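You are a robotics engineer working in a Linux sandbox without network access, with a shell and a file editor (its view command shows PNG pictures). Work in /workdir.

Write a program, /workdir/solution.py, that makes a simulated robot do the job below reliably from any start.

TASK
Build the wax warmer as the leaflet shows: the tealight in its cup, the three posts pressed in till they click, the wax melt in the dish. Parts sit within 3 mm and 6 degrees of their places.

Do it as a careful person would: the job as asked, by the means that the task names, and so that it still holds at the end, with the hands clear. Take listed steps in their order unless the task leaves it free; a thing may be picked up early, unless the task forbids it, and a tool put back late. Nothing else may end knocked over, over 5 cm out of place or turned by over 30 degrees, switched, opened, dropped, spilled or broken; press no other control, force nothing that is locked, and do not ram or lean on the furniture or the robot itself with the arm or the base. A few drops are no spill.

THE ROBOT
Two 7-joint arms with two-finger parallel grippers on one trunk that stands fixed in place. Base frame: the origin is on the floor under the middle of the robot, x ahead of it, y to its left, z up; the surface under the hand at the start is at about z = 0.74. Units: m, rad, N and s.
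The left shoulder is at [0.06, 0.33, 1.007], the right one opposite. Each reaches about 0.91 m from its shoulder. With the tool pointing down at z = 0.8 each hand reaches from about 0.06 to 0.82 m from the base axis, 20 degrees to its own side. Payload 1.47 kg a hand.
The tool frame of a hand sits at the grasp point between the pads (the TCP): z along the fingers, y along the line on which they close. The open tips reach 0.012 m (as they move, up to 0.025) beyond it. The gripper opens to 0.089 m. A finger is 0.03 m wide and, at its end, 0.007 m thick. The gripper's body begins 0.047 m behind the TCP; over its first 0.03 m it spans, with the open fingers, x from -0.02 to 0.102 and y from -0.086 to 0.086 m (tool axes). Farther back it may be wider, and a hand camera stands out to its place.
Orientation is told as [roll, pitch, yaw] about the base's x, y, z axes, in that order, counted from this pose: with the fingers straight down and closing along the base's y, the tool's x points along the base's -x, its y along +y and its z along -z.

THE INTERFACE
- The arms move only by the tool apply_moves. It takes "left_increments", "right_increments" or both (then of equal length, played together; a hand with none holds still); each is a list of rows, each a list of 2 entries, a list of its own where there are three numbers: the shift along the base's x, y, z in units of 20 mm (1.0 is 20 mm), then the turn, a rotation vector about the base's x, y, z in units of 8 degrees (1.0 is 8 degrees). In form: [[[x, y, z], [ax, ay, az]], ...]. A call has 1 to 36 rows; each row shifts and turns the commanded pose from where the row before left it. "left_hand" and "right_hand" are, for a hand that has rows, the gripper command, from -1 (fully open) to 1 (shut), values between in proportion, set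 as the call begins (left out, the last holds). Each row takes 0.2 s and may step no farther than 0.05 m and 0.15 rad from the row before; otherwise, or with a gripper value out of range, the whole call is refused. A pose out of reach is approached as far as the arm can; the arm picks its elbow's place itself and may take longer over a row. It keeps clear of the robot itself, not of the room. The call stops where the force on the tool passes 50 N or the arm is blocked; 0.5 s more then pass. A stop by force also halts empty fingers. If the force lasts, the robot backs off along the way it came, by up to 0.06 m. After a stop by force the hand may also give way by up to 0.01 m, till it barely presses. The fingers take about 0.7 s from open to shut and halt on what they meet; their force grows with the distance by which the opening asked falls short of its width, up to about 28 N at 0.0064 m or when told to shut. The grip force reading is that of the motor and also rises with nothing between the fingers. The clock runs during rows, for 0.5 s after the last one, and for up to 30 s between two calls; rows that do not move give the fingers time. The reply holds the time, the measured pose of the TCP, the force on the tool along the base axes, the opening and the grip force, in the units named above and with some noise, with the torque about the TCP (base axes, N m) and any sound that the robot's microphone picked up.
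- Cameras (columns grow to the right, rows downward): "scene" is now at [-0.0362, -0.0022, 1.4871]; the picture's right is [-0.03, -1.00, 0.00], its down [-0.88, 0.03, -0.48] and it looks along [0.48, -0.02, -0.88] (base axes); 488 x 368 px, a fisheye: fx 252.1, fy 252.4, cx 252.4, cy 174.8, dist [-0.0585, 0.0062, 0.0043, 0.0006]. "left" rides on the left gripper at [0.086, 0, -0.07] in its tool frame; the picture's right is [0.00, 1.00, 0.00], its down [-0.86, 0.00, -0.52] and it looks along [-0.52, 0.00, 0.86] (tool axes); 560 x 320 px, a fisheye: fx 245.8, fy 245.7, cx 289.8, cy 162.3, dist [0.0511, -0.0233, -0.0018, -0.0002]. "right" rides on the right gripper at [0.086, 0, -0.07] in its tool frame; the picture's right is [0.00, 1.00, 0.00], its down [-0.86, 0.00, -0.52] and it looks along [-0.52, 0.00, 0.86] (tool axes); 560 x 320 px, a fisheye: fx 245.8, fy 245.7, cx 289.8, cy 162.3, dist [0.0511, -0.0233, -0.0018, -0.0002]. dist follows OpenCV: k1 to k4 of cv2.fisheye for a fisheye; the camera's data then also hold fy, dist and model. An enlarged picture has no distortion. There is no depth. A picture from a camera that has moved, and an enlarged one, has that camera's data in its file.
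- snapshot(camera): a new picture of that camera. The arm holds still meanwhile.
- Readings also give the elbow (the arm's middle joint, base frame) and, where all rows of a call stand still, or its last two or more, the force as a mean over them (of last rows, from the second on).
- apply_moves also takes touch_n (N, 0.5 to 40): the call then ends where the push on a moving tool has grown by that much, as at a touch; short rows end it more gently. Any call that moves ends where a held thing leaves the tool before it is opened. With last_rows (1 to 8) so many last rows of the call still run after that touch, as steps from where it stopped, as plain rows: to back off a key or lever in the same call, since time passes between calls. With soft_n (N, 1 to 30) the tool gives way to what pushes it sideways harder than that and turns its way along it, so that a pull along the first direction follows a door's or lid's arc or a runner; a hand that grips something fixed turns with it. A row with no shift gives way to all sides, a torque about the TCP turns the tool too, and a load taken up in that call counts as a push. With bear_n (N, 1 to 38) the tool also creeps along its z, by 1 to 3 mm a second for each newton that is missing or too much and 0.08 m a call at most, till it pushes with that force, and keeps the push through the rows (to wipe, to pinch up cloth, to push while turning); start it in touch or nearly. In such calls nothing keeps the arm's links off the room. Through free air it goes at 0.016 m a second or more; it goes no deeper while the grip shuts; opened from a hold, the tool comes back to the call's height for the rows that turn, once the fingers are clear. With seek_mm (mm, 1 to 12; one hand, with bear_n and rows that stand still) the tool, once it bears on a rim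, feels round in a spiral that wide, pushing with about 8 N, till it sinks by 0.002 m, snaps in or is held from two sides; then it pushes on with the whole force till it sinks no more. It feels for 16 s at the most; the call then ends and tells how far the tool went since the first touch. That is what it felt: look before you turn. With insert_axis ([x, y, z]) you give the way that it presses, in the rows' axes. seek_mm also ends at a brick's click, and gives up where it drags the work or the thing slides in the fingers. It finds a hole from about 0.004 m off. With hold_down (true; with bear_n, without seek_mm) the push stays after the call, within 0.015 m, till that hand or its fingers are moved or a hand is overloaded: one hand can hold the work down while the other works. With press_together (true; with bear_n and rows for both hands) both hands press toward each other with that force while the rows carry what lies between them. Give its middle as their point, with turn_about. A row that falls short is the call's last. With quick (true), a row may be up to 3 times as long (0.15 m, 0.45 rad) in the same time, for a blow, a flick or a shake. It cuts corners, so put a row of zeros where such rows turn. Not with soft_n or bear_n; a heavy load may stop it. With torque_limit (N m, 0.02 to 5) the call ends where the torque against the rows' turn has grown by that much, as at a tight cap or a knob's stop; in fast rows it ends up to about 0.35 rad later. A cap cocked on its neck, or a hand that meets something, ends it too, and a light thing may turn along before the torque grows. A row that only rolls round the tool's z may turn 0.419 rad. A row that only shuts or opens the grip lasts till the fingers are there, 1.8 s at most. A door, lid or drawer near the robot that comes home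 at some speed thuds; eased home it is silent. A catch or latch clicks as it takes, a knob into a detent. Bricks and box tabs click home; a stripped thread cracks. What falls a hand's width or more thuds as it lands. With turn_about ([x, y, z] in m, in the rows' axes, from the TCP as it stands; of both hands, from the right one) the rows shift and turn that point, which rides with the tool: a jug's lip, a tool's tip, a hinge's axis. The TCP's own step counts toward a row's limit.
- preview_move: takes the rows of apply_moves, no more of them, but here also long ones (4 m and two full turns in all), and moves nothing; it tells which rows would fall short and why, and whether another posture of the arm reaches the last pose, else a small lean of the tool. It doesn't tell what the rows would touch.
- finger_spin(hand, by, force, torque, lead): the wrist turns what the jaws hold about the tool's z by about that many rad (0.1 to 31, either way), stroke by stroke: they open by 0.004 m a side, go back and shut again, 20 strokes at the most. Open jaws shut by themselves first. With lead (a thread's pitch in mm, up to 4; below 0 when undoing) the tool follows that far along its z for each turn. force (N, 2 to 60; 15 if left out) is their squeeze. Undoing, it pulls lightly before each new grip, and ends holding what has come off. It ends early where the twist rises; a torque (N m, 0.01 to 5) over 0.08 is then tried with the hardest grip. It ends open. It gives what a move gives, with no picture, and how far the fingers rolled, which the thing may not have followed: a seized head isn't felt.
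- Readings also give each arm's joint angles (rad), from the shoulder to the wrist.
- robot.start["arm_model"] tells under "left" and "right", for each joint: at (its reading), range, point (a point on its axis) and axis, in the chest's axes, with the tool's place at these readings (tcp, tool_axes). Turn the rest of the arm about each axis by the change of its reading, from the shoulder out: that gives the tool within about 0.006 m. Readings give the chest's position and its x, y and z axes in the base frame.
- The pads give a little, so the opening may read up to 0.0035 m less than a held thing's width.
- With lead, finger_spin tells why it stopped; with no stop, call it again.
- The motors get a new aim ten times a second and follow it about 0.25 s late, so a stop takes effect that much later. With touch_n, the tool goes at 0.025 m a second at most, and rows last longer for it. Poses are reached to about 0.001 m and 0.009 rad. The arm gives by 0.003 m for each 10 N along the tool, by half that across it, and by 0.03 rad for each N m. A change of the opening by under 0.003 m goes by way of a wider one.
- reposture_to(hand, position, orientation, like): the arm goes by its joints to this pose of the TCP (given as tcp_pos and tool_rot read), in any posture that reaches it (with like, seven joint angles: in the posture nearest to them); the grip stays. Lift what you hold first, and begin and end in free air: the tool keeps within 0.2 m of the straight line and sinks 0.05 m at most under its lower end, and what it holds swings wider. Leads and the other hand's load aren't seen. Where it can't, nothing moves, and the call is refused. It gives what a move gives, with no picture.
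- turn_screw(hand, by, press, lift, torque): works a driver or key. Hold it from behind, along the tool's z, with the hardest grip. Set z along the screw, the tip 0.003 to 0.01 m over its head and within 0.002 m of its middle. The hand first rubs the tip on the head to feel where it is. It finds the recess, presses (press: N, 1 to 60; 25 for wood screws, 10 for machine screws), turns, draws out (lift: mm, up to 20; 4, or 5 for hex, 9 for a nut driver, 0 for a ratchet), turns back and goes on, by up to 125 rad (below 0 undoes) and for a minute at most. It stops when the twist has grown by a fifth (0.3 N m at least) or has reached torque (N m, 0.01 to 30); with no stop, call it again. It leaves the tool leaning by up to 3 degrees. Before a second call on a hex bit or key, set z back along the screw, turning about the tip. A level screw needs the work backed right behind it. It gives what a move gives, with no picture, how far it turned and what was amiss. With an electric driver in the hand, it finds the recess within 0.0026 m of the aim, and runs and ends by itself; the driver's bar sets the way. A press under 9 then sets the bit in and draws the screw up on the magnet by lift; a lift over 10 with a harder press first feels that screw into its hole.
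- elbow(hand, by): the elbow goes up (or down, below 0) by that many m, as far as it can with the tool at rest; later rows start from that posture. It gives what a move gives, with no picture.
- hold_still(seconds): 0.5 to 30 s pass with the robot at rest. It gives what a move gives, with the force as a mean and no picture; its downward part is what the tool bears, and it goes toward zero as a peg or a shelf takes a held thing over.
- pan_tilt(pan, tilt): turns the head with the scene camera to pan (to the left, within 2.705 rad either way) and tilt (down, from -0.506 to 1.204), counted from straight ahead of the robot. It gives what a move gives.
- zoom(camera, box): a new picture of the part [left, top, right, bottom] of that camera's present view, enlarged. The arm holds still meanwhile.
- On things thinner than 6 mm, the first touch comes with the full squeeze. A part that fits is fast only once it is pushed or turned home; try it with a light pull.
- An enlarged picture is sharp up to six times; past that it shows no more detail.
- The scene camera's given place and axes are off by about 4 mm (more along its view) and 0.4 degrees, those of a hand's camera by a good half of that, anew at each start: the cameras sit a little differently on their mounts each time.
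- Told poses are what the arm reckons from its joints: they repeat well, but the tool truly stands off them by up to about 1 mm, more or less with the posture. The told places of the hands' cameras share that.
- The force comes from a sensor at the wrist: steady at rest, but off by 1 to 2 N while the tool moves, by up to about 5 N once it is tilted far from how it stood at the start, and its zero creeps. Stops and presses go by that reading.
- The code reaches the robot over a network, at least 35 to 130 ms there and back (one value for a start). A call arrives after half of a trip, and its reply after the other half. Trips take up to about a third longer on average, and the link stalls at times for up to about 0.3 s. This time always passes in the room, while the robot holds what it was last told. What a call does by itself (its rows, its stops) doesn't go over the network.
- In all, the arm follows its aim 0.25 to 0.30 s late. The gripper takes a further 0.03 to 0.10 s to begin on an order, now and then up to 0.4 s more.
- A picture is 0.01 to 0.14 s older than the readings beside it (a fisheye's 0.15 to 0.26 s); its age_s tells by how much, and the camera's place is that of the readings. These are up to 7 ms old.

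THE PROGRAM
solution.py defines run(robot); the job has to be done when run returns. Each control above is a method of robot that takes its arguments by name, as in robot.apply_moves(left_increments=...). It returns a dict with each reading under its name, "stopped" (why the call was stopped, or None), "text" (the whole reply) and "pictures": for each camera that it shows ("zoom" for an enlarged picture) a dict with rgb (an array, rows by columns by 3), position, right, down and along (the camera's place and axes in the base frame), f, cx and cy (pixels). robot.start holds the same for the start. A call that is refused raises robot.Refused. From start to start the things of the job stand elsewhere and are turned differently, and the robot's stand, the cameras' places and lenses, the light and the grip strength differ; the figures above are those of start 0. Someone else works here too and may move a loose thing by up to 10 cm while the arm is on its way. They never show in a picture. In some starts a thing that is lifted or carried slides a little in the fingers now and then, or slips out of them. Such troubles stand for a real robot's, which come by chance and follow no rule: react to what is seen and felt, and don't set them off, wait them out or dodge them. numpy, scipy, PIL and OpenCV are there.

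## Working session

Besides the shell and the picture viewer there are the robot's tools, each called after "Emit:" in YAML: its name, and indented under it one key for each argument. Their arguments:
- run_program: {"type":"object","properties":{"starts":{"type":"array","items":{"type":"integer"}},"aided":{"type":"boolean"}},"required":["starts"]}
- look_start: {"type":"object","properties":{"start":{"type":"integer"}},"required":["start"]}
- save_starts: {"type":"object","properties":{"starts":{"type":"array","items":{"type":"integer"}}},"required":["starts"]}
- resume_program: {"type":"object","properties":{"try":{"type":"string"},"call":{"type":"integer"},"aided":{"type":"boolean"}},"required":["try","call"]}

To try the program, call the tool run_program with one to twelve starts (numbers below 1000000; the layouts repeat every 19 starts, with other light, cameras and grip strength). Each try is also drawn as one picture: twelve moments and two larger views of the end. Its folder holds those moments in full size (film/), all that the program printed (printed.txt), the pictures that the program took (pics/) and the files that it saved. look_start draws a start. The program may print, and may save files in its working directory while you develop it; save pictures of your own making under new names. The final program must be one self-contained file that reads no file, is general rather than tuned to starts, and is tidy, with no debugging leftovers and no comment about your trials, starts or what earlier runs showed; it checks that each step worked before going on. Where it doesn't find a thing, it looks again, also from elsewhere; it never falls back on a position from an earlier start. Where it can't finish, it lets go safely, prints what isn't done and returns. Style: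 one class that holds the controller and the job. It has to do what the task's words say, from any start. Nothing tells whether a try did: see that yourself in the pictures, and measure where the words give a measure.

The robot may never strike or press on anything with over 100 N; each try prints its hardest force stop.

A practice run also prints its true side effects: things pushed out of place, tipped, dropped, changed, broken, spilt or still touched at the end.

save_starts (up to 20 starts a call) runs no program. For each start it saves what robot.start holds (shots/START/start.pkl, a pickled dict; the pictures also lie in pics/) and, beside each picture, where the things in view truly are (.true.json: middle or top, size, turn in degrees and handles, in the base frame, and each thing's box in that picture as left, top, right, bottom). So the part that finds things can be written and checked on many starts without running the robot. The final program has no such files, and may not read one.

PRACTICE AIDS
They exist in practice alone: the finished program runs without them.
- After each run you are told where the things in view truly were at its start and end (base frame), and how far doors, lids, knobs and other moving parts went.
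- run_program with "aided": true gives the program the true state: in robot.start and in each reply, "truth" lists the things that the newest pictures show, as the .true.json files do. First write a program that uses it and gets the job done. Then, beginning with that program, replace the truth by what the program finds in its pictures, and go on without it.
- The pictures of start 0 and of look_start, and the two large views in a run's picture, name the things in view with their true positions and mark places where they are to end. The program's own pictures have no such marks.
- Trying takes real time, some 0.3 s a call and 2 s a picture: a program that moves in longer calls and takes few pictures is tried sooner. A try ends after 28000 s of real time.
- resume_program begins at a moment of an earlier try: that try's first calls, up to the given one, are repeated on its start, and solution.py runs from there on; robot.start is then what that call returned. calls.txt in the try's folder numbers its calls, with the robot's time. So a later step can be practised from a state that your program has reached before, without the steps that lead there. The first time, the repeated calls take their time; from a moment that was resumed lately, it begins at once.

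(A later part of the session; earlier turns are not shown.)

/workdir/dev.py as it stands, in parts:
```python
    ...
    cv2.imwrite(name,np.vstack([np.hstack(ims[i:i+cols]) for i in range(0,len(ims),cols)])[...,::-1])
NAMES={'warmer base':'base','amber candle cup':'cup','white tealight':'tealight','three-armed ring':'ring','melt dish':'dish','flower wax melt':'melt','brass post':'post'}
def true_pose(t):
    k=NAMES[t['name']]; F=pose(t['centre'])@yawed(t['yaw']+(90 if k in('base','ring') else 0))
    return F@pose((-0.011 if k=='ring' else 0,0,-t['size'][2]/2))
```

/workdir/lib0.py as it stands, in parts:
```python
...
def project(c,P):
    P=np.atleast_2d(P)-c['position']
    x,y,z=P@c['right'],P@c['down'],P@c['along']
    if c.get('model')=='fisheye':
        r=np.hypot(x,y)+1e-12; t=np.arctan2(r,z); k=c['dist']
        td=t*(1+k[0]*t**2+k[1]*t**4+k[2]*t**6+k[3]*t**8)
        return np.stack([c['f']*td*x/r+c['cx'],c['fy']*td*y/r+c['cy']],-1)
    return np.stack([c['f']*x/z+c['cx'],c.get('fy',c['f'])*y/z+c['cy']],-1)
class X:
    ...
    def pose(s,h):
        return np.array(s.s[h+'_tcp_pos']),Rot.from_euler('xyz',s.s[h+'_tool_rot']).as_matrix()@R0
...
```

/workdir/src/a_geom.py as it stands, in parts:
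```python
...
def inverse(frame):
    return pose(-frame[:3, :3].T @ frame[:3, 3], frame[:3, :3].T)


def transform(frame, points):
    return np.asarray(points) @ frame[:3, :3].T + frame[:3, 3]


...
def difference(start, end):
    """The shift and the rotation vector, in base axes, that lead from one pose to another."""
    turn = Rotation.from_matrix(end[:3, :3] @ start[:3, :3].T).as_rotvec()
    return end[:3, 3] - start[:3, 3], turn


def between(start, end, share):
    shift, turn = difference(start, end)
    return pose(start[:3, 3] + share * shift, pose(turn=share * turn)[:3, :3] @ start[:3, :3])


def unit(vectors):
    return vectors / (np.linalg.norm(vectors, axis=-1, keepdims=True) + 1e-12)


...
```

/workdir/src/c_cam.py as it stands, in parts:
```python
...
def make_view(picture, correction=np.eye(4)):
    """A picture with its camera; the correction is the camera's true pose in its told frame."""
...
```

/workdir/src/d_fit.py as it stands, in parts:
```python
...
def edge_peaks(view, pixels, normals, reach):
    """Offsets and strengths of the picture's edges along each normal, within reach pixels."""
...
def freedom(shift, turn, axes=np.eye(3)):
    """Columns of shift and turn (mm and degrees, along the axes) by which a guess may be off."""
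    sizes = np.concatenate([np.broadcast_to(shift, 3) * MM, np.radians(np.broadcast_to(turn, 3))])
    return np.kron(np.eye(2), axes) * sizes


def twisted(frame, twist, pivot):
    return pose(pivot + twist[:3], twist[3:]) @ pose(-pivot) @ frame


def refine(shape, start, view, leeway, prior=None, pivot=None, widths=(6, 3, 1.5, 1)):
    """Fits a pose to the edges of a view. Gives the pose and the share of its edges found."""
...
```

```bash
cd /workdir; cat >> dev.py <<'E'
def data(s): return pickle.load(open(glob.glob(f'/workdir/runs/0[01][901]_start{s}/d.pkl')[0],'rb'))
E
cat > m6.py <<'E'
from dev import *
from scipy.optimize import least_squares
DD={s:data(s) for s in range(19)}
# nominal mount
M=[inverse(pose(*D['fing',h][1]))@make_view(D['fing',h][0]).frame for D in DD.values() for h in('left','right')]
print('mount',np.mean([m[:3,3] for m in M],0),np.std([m[:3,3] for m in M],0),np.mean([m[:3,2] for m in M],0),np.std([m[:3,2] for m in M],0))
MOUNT=pose(np.mean([m[:3,3] for m in M],0),Rotation.from_matrix([m[:3,:3] for m in M]).mean().as_matrix())
ref={}
for s in (5,8,14,17):
    D=DD[s]; g=true_pose(D['T']['warmer base'][0])
    for h in('left','right'):
        V=[make_view(z) for z,_ in D['base',h]]
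        R=[refine(SHAPES['base'],g,v,freedom(4,[.4,.4,2]),widths=(20,16,10,6,3,2,1,1)) for v in V]
        ok=[i for i,r in enumerate(R) if r[1]>0.55]
        def res(x):
            c=pose(x[:3],x[3:6]); B=twisted(g,[x[6],x[7],0,0,0,x[8]],g[:3,3]); r=[x[6:8]/0.0007,x[3:6]/0.004]
            for i in ok:
                d,w=difference(B,V[i].frame@c@inverse(V[i].frame)@R[i][0]); r+=[d/0.0004,w/0.003]
            return np.concatenate(r)
        o=least_squares(res,np.zeros(9),x_scale=1e-3); ref[s,h]=o.x[:6]
        print(s,h,len(ok),np.round(o.x*1000,1),round(np.std(o.fun),2))
L=np.array([[[14.8,45.8,10.8],[14.8,50.4,10.8]],[[11,44.9,12],[-11,44.9,12]],[[-15,44.4,7],[-15,44.4,-20]],[[16,51.4,7],[16,51.4,-3]]])*MM
def lines(L):
    t=np.linspace(0,1,14)[:,None]; P=[];T=[];I=[]
    for sg in(1,-1):
        for k,(a,b) in enumerate(L*(1,sg,1)): P.append(a+t*(b-a)); T.append(np.tile(unit(b-a),(len(t),1))); I+=[(k,sg,float(u)) for u in t[:,0]]
    return (np.concatenate(P),np.concatenate(T)),I
for it in range(4):
    sh,I=lines(L); out={}; E=[]
    for s,D in DD.items():
        for h in('left','right'):
            z,(p,R),w=D['fing',h]; v=make_view(z); tool=v.frame@inverse(MOUNT)
            f,sc=refine(sh,tool,v,freedom(3,0.25),pivot=v.frame[:3,3],widths=(24,16,8,4,2,1.5,1,1))
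            c=inverse(v.frame)@tool@inverse(f)@v.frame
            out[s,h]=(np.concatenate(difference(np.eye(4),c)),sc)
            if it==0:
                if (s,h) not in ref: continue
                f=v.frame@inverse(pose(ref[s,h][:3],ref[s,h][3:]))@inverse(MOUNT)
            P=transform(f,sh[0]); px=project(v,P); n=unit(project(v,P+1e-4*sh[1]@f[:3,:3].T)-px)[:,::-1]*(1,-1)
            off,st=edge_peaks(v,px,n,10); d=off[np.arange(len(px)),st.argmax(1)]
            sl=np.stack([np.sum((project(v,P+1e-5*a)-px)*n,1)/1e-5 for a in f[:3,:3].T],1)
            E.append(sl/(sl**2).sum(1)[:,None]*d[:,None])
    A=np.array([o[0] for o in out.values()])*1000
    print('mean',A.mean(0).round(2),'sd',A.std(0).round(2),'score',min(o[1] for o in out.values()))
    pt=lambda x,q:transform(MOUNT@pose(x[:3],x[3:])@inverse(MOUNT),q)
    for q in ([0,0,0.02],[0,0,0.1]):
        e=np.array([pt(out[k][0],q)-pt(ref[k],q) for k in ref])*1000; print('  vs ref',e.mean(0).round(2),e.std(0).round(2))
    E=np.mean(E,0).reshape(2,4,14,3) if it==0 else np.median(E,0).reshape(2,4,14,3); E=(E[0]+E[1]*(1,-1,1))/2
    for k in range(4):
        c=np.polyfit(np.linspace(0,1,14),E[k],1); L[k,0]+=c[1]; L[k,1]+=c[1]+c[0]
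print(np.round(L*1000,2).tolist())
E
python m6.py
```

```text
mount [ 0.0855 -0.0001 -0.0701] [0.0005 0.0006 0.0004] [-0.5171  0.0003  0.8559] [0.0008 0.0008 0.0005]
5 left 5 [ 1.8  0.8 -4.9  0.4 -1.1  0.8 -2.4  0.   2.7] 0.87
5 right 5 [ 1.4  0.1  4.5  2.   1.8  1.3 -0.2 -0.4 10.7] 0.44
8 left 5 [ 0.1  1.5 -1.3 -2.8 -1.1  2.2  0.7  0.1  2.5] 0.88
8 right 5 [ 0.7  0.8 -0.8  0.1 -1.5  2.7 -0.7  0.  -1.4] 0.48
14 left 5 [ 2.5 -0.1  0.7  1.2 -1.5 -0.4 -0.4  0.1  3.2] 0.25
14 right 5 [-2.   0.6 -1.9  4.6 -4.  -1.   0.3  0.1  8. ] 0.48
17 left 5 [-1.4  0.4 -2.4 -1.3  3.2  1.8  0.2 -1.1  4.4] 0.41
17 right 5 [-2.2  0.5  2.3 -1.8  4.9  1.1 -0.4 -0.1  0.6] 0.4
mean [0.1  0.35 0.07 2.5  0.33 0.88] sd [1.38 1.15 2.85 0.6  0.64 1.99] score 0.9121054392971129
  vs ref [-0.08  0.18  0.57] [0.13 0.17 0.46]
  vs ref [0.1  0.19 0.57] [0.27 0.29 0.46]
mean [ 0.09  0.25 -0.38 -0.33  0.42  0.9 ] sd [1.35 1.15 2.87 0.84 0.92 2.06] score 0.9136801970621138
  vs ref [-0.01  0.18 -0.01] [0.12 0.17 0.46]
  vs ref [-0.05  0.19 -0.01] [0.23 0.29 0.46]
mean [ 0.09  0.32 -0.42 -0.02  0.44  0.87] sd [1.36 1.15 2.87 0.84 0.92 2.02] score 0.9127398465857082
  vs ref [-0.02  0.18 -0.06] [0.12 0.17 0.46]
  vs ref [-0.04  0.19 -0.05] [0.23 0.29 0.46]
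mean [ 0.09  0.34 -0.44 -0.09  0.43  0.88] sd [1.36 1.15 2.87 0.84 0.92 2.04] score 0.9133142341705184
  vs ref [-0.04  0.18 -0.09] [0.12 0.17 0.46]
  vs ref [-0.05  0.19 -0.09] [0.23 0.29 0.46]
[[[14.33, 45.82, 10.38], [14.72, 50.4, 10.73]], [[11.0, 45.26, 11.8], [-11.0, 45.26, 11.8]], [[-14.89, 44.65, 7.0], [-14.9, 44.63, -20.0]], [[15.89, 51.25, 7.0], [15.9, 51.27, -3.0]]]/workdir/src/d_fit.py:74: RuntimeWarning: divide by zero encountered in scalar divide
  misses = (offsets - (jacobian @ twist)[:, None]) / max(0.8, 0.25 * MM / pixel_size(view, middle))
```

```bash
cd /workdir; sed -i 's/pixel_size(view, middle))/pixel_size(view, points[0]))/' src/d_fit.py
sed -i 's/tool=v.frame@inverse(MOUNT)/tool=pose(p,R)/; s/f=v.frame@inverse(pose(ref\[s,h\]\[:3\],ref\[s,h\]\[3:\]))@inverse(MOUNT)/f=v.frame@inverse(pose(ref[s,h][:3],ref[s,h][3:]))@inverse(v.frame)@tool/' m6.py; python m6.py | tail -4
cat > src/e_arm.py <<'E'


# ---------------------------------------------------------------------------- the arm

def make_arm(model, chest):
    axes = np.array(model["axis"]) @ chest[:3, :3].T
    return Record(axes=unit(axes), points=transform(chest, model["point"]), at=np.array(model["at"]),
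                  limits=np.array(model["range"]),
                  tool=chest @ pose(model["tcp"], Rotation.from_matrix(np.transpose(model["tool_axes"])).as_matrix()))


def arm_state(arm, joints):
    """The tool's pose and the Jacobian at these joint angles."""
    turns = Rotation.from_rotvec(arm.axes * (joints - arm.at)[:, None]).as_matrix()
    frame, axes, points = np.eye(4), [], []
    for turn, axis, point in zip(turns, arm.axes, arm.points):
        axes.append(frame[:3, :3] @ axis)
        points.append(transform(frame, point))
        frame = frame @ pose(point - turn @ point, turn)
    tool = frame @ arm.tool
    return tool, np.hstack([np.cross(axes, tool[:3, 3] - points), axes]).T


def joints_for(arm, joints, goal):
    """The joint angles nearest to the given ones that reach a nearby pose, or None."""
    for _ in range(8):
        tool, jacobian = arm_state(arm, joints)
        miss = np.concatenate(difference(tool, goal))
        if np.linalg.norm(miss) < 1e-3:
            return joints
        joints = joints + jacobian.T @ np.linalg.solve(jacobian @ jacobian.T + 1e-4 * np.eye(6), miss)
    return None
E
cat > m7.py <<'E'
from dev import *
side,log,am=pickle.load(open('runs/008_start17/side.pkl','rb'))
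A={h:make_arm(am[h],pose((0,0,1.007))) for h in am}
t=time.time(); N=0
for h,q,p,q1,p1 in log:
    a,b=pose(*p),pose(*p1); d,w=difference(a,b); n=int(max(np.linalg.norm(d)/0.04,np.linalg.norm(w)/0.14))+1
    if n<5: continue
    j=np.array(q)
    for i in range(n):
        j=joints_for(A[h],j,between(a,b,(i+1)/n)); N+=1
        if j is None: break
    print(h,n,np.round(q1,2),None if j is None else np.round(j-q1,2),np.round(np.linalg.norm(arm_state(A[h],np.array(q1))[0][:3,3]-b[:3,3]),4))
print((time.time()-t)/N)
E
python m7.py
```

```text
mean [ 0.09  0.39 -0.46 -0.03  0.44  0.88] sd [1.41 1.18 2.79 0.86 0.99 2.27] score 0.8575838693646729
  vs ref [ 0.01 -0.02 -0.02] [0.52 0.48 0.46]
  vs ref [ 0.    0.02 -0.02] [0.52 0.54 0.46]
[[[14.3, 45.8, 10.36], [14.69, 50.43, 10.69]], [[11.0, 45.28, 11.8], [-11.0, 45.28, 11.79]], [[-14.89, 44.64, 7.0], [-14.91, 44.62, -20.0]], [[15.88, 51.24, 7.0], [15.89, 51.26, -3.0]]]
left 12 [ 0.28 -0.29 -0.18  2.24 -0.06  1.19 -1.44] [ 0. -0. -0. -0.  0.  0.  0.] 0.0002
left 8 [ 0.4  -0.16 -0.56  2.35  0.99  1.34 -2.18] [ 0.01  0.   -0.01 -0.   -0.    0.    0.  ] 0.0005
left 7 [ 0.49  0.57 -0.31  2.3   1.96  2.   -2.79] [-0.01 -0.    0.01  0.   -0.   -0.01 -0.  ] 0.0008
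right 7 [ 0.03  0.53 -0.03  1.61  0.02  0.99 -0.01] [ 0.  0. -0.  0. -0.  0. -0.] 0.0007
right 12 [ 0.45 -0.09  0.08  1.96  0.    1.27  2.1 ] [ 0.02  0.   -0.02 -0.   -0.    0.    0.  ] 0.0005
right 12 [ 0.08  0.54 -0.09  1.61  0.06  1.   -0.02] [ 0.02 -0.   -0.02  0.    0.02 -0.   -0.01] 0.0009
right 6 [ 0.39  0.49 -0.    1.7  -0.    0.96  0.39] [ 0.   -0.   -0.01  0.    0.   -0.   -0.  ] 0.0004
right 12 [ 0.62 -0.09 -0.08  1.96 -0.01  1.27  2.1 ] [ 0.03 -0.   -0.03  0.   -0.   -0.    0.  ] 0.0005
right 12 [ 0.5   0.49 -0.13  1.7   0.07  0.96  0.35] [-0.02 -0.    0.02  0.   -0.01 -0.    0.01] 0.0007
right 12 [ 0.56 -0.09 -0.03  1.96  0.    1.26  2.1 ] [ 0.03 -0.   -0.03  0.   -0.    0.    0.  ] 0.001
right 12 [ 0.44  0.26 -0.26  2.04  0.08  0.85  0.14] [-0.04 -0.    0.04  0.   -0.01 -0.    0.01] 0.0003
right 6 [ 0.63 -0.1  -0.06  2.51 -0.01  0.74  0.58] [ 0.03  0.   -0.02 -0.   -0.01 -0.    0.  ] 0.0007
right 12 [ 0.48 -0.09  0.05  1.96  0.    1.27  2.1 ] [ 0.02 -0.   -0.02  0.   -0.   -0.    0.  ] 0.0006
right 12 [ 0.66 -0.1  -0.1   2.51 -0.02  0.74  0.58] [ 0.04 -0.   -0.04  0.   -0.01  0.    0.  ] 0.0008
left 10 [ 0.55 -0.25 -0.23  2.19  0.5   1.07 -1.46] [ 0.05 -0.   -0.05 -0.   -0.01 -0.    0.01] 0.0008
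right 10 [ 0.62  0.66  0.07  1.49  0.03  0.47 -0.13] [-0.02 -0.    0.03  0.   -0.03 -0.    0.02] 0.0009
right 9 [ 0.81 -0.4  -0.14  2.33 -0.5   0.85  0.93] [ 0.03 -0.   -0.02 -0.   -0.01  0.01  0.01] 0.0007
left 12 [ 0.34 -0.29 -0.23  2.24 -0.07  1.19 -1.43] [ 0.01 -0.   -0.01 -0.   -0.    0.    0.  ] 0.0003
left 8 [ 0.47 -0.17 -0.62  2.35  0.98  1.32 -2.16] [ 0.01 -0.   -0.01 -0.   -0.   -0.    0.  ] 0.0005
left 7 [ 0.49  0.57 -0.32  2.31  1.96  2.   -2.79] [ 0.05  0.01 -0.04  0.    0.02  0.02  0.01] 0.0011
0.0010159473226527976
```

```bash
cd /workdir && ls && wc -l src/*.py dev.py lib0.py
```

```text
F.pkl
bundle.py
dev.py
fing.py
lib0.py
m2.py
m3.py
m4.py
m5.py
m6.py
m7.py
measure.py
mont.py
pics
runs
shots
side.py
solution.py
src
start0
tab.py
   73 src/a_geom.py
  113 src/b_shapes.py
   46 src/c_cam.py
   76 src/d_fit.py
   32 src/e_arm.py
   19 dev.py
   67 lib0.py
  426 total
```

```bash
cd /workdir && cat src/a_geom.py src/b_shapes.py src/c_cam.py
```

```text
"""Builds the wax warmer: cup, tealight, three posts, ring, dish and wax melt, in that order.

Poses are 4 x 4 matrices in the base frame. A part's origin is the middle of its underside and
its z is its axis. Lengths are in m, except in the shape tables, which are in mm.
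"""
from types import SimpleNamespace as Record

import cv2
import numpy as np
from scipy import ndimage
from scipy.spatial.transform import Rotation

MM = 0.001
UP = np.array([0.0, 0.0, 1.0])
TABLE_Z = 0.74
BOARD_THICKNESS = 0.009


# ---------------------------------------------------------------------------- poses

def pose(position=(0, 0, 0), turn=(0, 0, 0)):
    """A pose from a position and either a rotation vector or a rotation matrix."""
    result = np.eye(4)
    result[:3, :3] = turn if np.ndim(turn) == 2 else Rotation.from_rotvec(turn).as_matrix()
    result[:3, 3] = position
    return result


def inverse(frame):
    return pose(-frame[:3, :3].T @ frame[:3, 3], frame[:3, :3].T)


def transform(frame, points):
    return np.asarray(points) @ frame[:3, :3].T + frame[:3, 3]


def shifted(frame, shift):
    return pose(frame[:3, 3] + shift, frame[:3, :3])


def difference(start, end):
    """The shift and the rotation vector, in base axes, that lead from one pose to another."""
    turn = Rotation.from_matrix(end[:3, :3] @ start[:3, :3].T).as_rotvec()
    return end[:3, 3] - start[:3, 3], turn


def between(start, end, share):
    shift, turn = difference(start, end)
    return pose(start[:3, 3] + share * shift, pose(turn=share * turn)[:3, :3] @ start[:3, :3])


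def unit(vectors):
    return vectors / (np.linalg.norm(vectors, axis=-1, keepdims=True) + 1e-12)


def angle(first, second):
    return np.degrees(np.arccos(np.clip(np.dot(first, second), -1, 1)))


def pointed(frame, axis):
    """The pose turned the shortest way so that its z lies along the axis."""
    turn = unit(np.cross(frame[:3, 2], axis) + 1e-9 * frame[:3, 0]) * np.radians(angle(frame[:3, 2], axis))
    return pose(frame[:3, 3], pose(turn=turn)[:3, :3] @ frame[:3, :3])


def yawed(degrees):
    return pose(turn=UP * np.radians(degrees))


def hand_pose(position, heading, lean):
    """A tool pose with the camera toward the heading and the fingers leaning that way (degrees)."""
    tipped = pose(turn=(0, -np.radians(lean), 0)) @ pose(turn=(np.pi, 0, 0))
    return pose(position) @ yawed(heading) @ tipped


# ---------------------------------------------------------------------------- shapes

GRID_MM = 0.25
GRID_MARGIN_MM = 30


def lathe(profile, edges, places=((0, 0, 0),), ripple=0.0):
    """Solids of revolution: an (r, z) outline, its corners that show as edges, where copies stand."""
    profile = np.array(profile, float)
    rows, columns = ((profile.max(axis=0)[::-1] + 2 * GRID_MARGIN_MM) / GRID_MM).astype(int)
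    free = np.ones((rows, columns), np.uint8)
    cv2.fillPoly(free, [np.round((profile + (0, GRID_MARGIN_MM)) / GRID_MM).astype(np.int32)], 0)
    grid = (ndimage.distance_transform_edt(free) - ndimage.distance_transform_edt(1 - free)) * GRID_MM * MM
    return [Record(profile=profile * MM, edges=edges, grid=grid, ripple=ripple * MM, at=np.array(at) * MM)
            for at in places]


def placed(shape, offset):
    return [Record(**{**vars(solid), "at": solid.at + offset}) for solid in shape]


def triple(radius, height):
    return [(radius * np.cos(turn), radius * np.sin(turn), height) for turn in np.radians([0, 120, 240])]


SHAPES = {
    "base": (lathe([(0, 0), (61, 0), (63, 3.7), (63, 24.6), (61.5, 26), (0, 26)], [3])
             + lathe([(23.9, 0), (26.6, 0), (26.7, 4.6), (25.3, 5), (23.7, 3.6)], [0, 1, 2, 4], [(0, 0, 26)])
             + lathe([(5.35, 0), (8.55, 0), (8.65, 13.6), (7, 14.2), (5.3, 12.2)], [0, 1, 2, 4], triple(44, 26))),
    "cup": lathe([(0, 0), (21.8, 0), (23, 1.2), (23, 14.4), (22.4, 15), (21.1, 15), (19.65, 13.5), (19.65, 3), (0, 3)],
                 [2, 3, 5, 6]),
    "tealight": lathe([(0, 0), (18, 0), (19, 1), (19, 18), (0.9, 18.5), (0.9, 25), (0, 25)], [2, 3]),
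    "post": lathe([(0, 0), (4, 0), (5, 1), (5, 78), (3, 78), (3, 85.5), (1.2, 91), (0, 91)], [2, 3, 4, 6]),
    "ring": (lathe([(22.2, 0), (27.4, 0), (27.4, 9.4), (23.2, 10), (22.1, 8.8)], [0, 1, 2, 4])
             + lathe([(4.5, 0), (7.7, 0.4), (7.7, 9.4), (4.3, 10), (3.55, 9.2), (3.55, 1)], [1, 2, 4], triple(44, 0))
             + lathe([(0, 0), (4.5, 0), (4.5, 7), (0, 7)], [], triple(32, 0))),
    "dish": lathe([(0, 0), (19, 0), (21.2, 2), (21.2, 7), (26.5, 7), (29, 11), (29, 23.2), (28.4, 24), (26, 24),
                   (21, 11), (0, 11)], [1, 4, 5, 7, 8, 9]),
    "melt": lathe([(0, 0), (16, 0), (17, 1), (17, 13), (10, 16.5), (0, 18)], [2, 3], ripple=0.7),
    "holder": lathe([(6, 0), (12, 0), (12, 19.2), (11.2, 20), (7.1, 20), (6, 19)], [2, 4]),
}


def distance_to(shape, points):
    """The distance from points in a part's frame to its surface, below zero inside it."""
    result = np.full(points.shape[:-1], np.inf)
    for solid in shape:
        radius = np.hypot(points[..., 0] - solid.at[0], points[..., 1] - solid.at[1])
        height = points[..., 2] - solid.at[2] + GRID_MARGIN_MM * MM
        row = np.clip(height / (GRID_MM * MM) + 0.5, 0, solid.grid.shape[0] - 1).astype(int)
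        column = np.clip(radius / (GRID_MM * MM) + 0.5, 0, solid.grid.shape[1] - 1).astype(int)
        result = np.minimum(result, solid.grid[row, column])
    return result


def circle_edge(solid, corner):
    radius, height = solid.profile[corner]
    turns = np.linspace(0, 2 * np.pi, int(16 * np.sqrt(radius / MM)), endpoint=False)

    def at(turn):
        reach = radius - solid.ripple * (1 - np.abs(np.cos(4 * turn)))
        return np.stack([reach * np.cos(turn), reach * np.sin(turn), np.full_like(turn, height)], axis=1)

    return at(turns) + solid.at, unit(at(turns + 0.01) - at(turns - 0.01))


def side_edges(solid, eye):
    """The straight lines along which the outer walls turn away from the eye."""
    eye = eye - solid.at
    for low, high in zip(solid.profile, solid.profile[1:]):
        widening, rise = high - low
        if rise < 3.5 * MM:
            continue
        cosine = (low[0] + widening / rise * (eye[2] - low[1])) / (np.hypot(eye[0], eye[1]) + 1e-9)
        for side in (-1, 1) if abs(cosine) < 1 else ():
            turn = np.arctan2(eye[1], eye[0]) + side * np.arccos(cosine)
            rim = low + np.linspace(0.1, 0.9, int(2 + rise / (3 * MM)))[:, None] * (high - low)
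            rim[:, 0] -= solid.ripple / 3
            points = np.stack([rim[:, 0] * np.cos(turn), rim[:, 0] * np.sin(turn), rim[:, 1]], axis=1)
            yield points + solid.at, np.tile(unit(points[-1] - points[0]), (len(points), 1))


def outline(shape, eye):
    """Points and tangents of the edges that show from the eye, all in the part's frame."""
    if isinstance(shape, tuple):
        return shape
    pieces = [circle_edge(solid, corner) for solid in shape for corner in solid.edges]
    pieces += [edge for solid in shape if solid.edges for edge in side_edges(solid, eye)]
    points, tangents = (np.concatenate(column) for column in zip(*pieces))
    shows = ~behind_shape(shape, points, eye)
    return points[shows], tangents[shows]


def behind_shape(shape, points, eye):
    hidden = np.zeros(len(points), bool)
    rays = unit(eye - points)
    for solid in shape:
        radius, height = solid.profile.max(axis=0)
        enter, leave = span_in_box(solid.at - (radius, radius, 0), solid.at + (radius, radius, height), points, rays)
        meets = (leave > enter + 0.5 * MM) & ~hidden
        steps = enter[meets, None] + (leave - enter)[meets, None] * np.linspace(0.02, 0.98, 24)
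        along = points[meets, None] + steps[..., None] * rays[meets, None]
        hidden[meets] = distance_to([solid], along).min(axis=1) < -0.4 * MM
    return hidden


def span_in_box(low, high, points, rays):
    """How far along each ray it enters and leaves a box; it misses where it leaves first."""
    rays = np.where(np.abs(rays) < 1e-9, 1e-9, rays)
    first, second = (low - points) / rays, (high - points) / rays
    return np.maximum(np.minimum(first, second).max(axis=1), 0), np.maximum(first, second).min(axis=1)


# ---------------------------------------------------------------------------- pictures

def make_view(picture, correction=np.eye(4)):
    """A picture with its camera; the correction is the camera's true pose in its told frame."""
    axes = np.stack([picture["right"], picture["down"], picture["along"]], axis=1)
    told = pose(picture["position"], Rotation.from_matrix(axes).as_matrix())
    return Record(
        rgb=cv2.GaussianBlur(np.asarray(picture["rgb"], np.float32), (0, 0), 0.7),
        frame=told @ correction,
        focal=np.array([picture["f"], picture.get("fy", picture["f"])]),
        centre=np.array([picture["cx"], picture["cy"]]),
        dist=np.array(picture["dist"]) if picture.get("model") == "fisheye" else None,
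        screens=[], slack=0.0)


def project(view, points):
    local = transform(inverse(view.frame), points)
    if view.dist is None:
        return local[..., :2] / local[..., 2:] * view.focal + view.centre
    radius = np.linalg.norm(local[..., :2], axis=-1, keepdims=True) + 1e-12
    off_axis = np.arctan2(radius, local[..., 2:])
    bent = off_axis * np.polyval([*view.dist[::-1], 1], np.minimum(off_axis, 1.4) ** 2)
    return local[..., :2] / radius * bent * view.focal + view.centre


def on_level(view, pixel, height):
    """The point at a height that a pixel of an enlarged picture shows."""
    ray = view.frame[:3, :3] @ np.append((pixel - view.centre) / view.focal, 1)
    return view.frame[:3, 3] + ray * (height - view.frame[2, 3]) / ray[2]


def pixel_size(view, point):
    return abs(transform(inverse(view.frame), point)[2]) / view.focal[0]


def sample(image, pixels):
    """The image's values at an array of pixels."""
    flat = np.asarray(pixels, np.float32).reshape(len(pixels), -1, 2)
    values = cv2.remap(image, flat, None, cv2.INTER_LINEAR, borderMode=cv2.BORDER_REPLICATE)
    return values.reshape(pixels.shape[:-1] + image.shape[2:])


def in_picture(view, pixels, margin=3):
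    return np.all((pixels > margin) & (pixels < np.array(view.rgb.shape[1::-1]) - margin), axis=-1)
```

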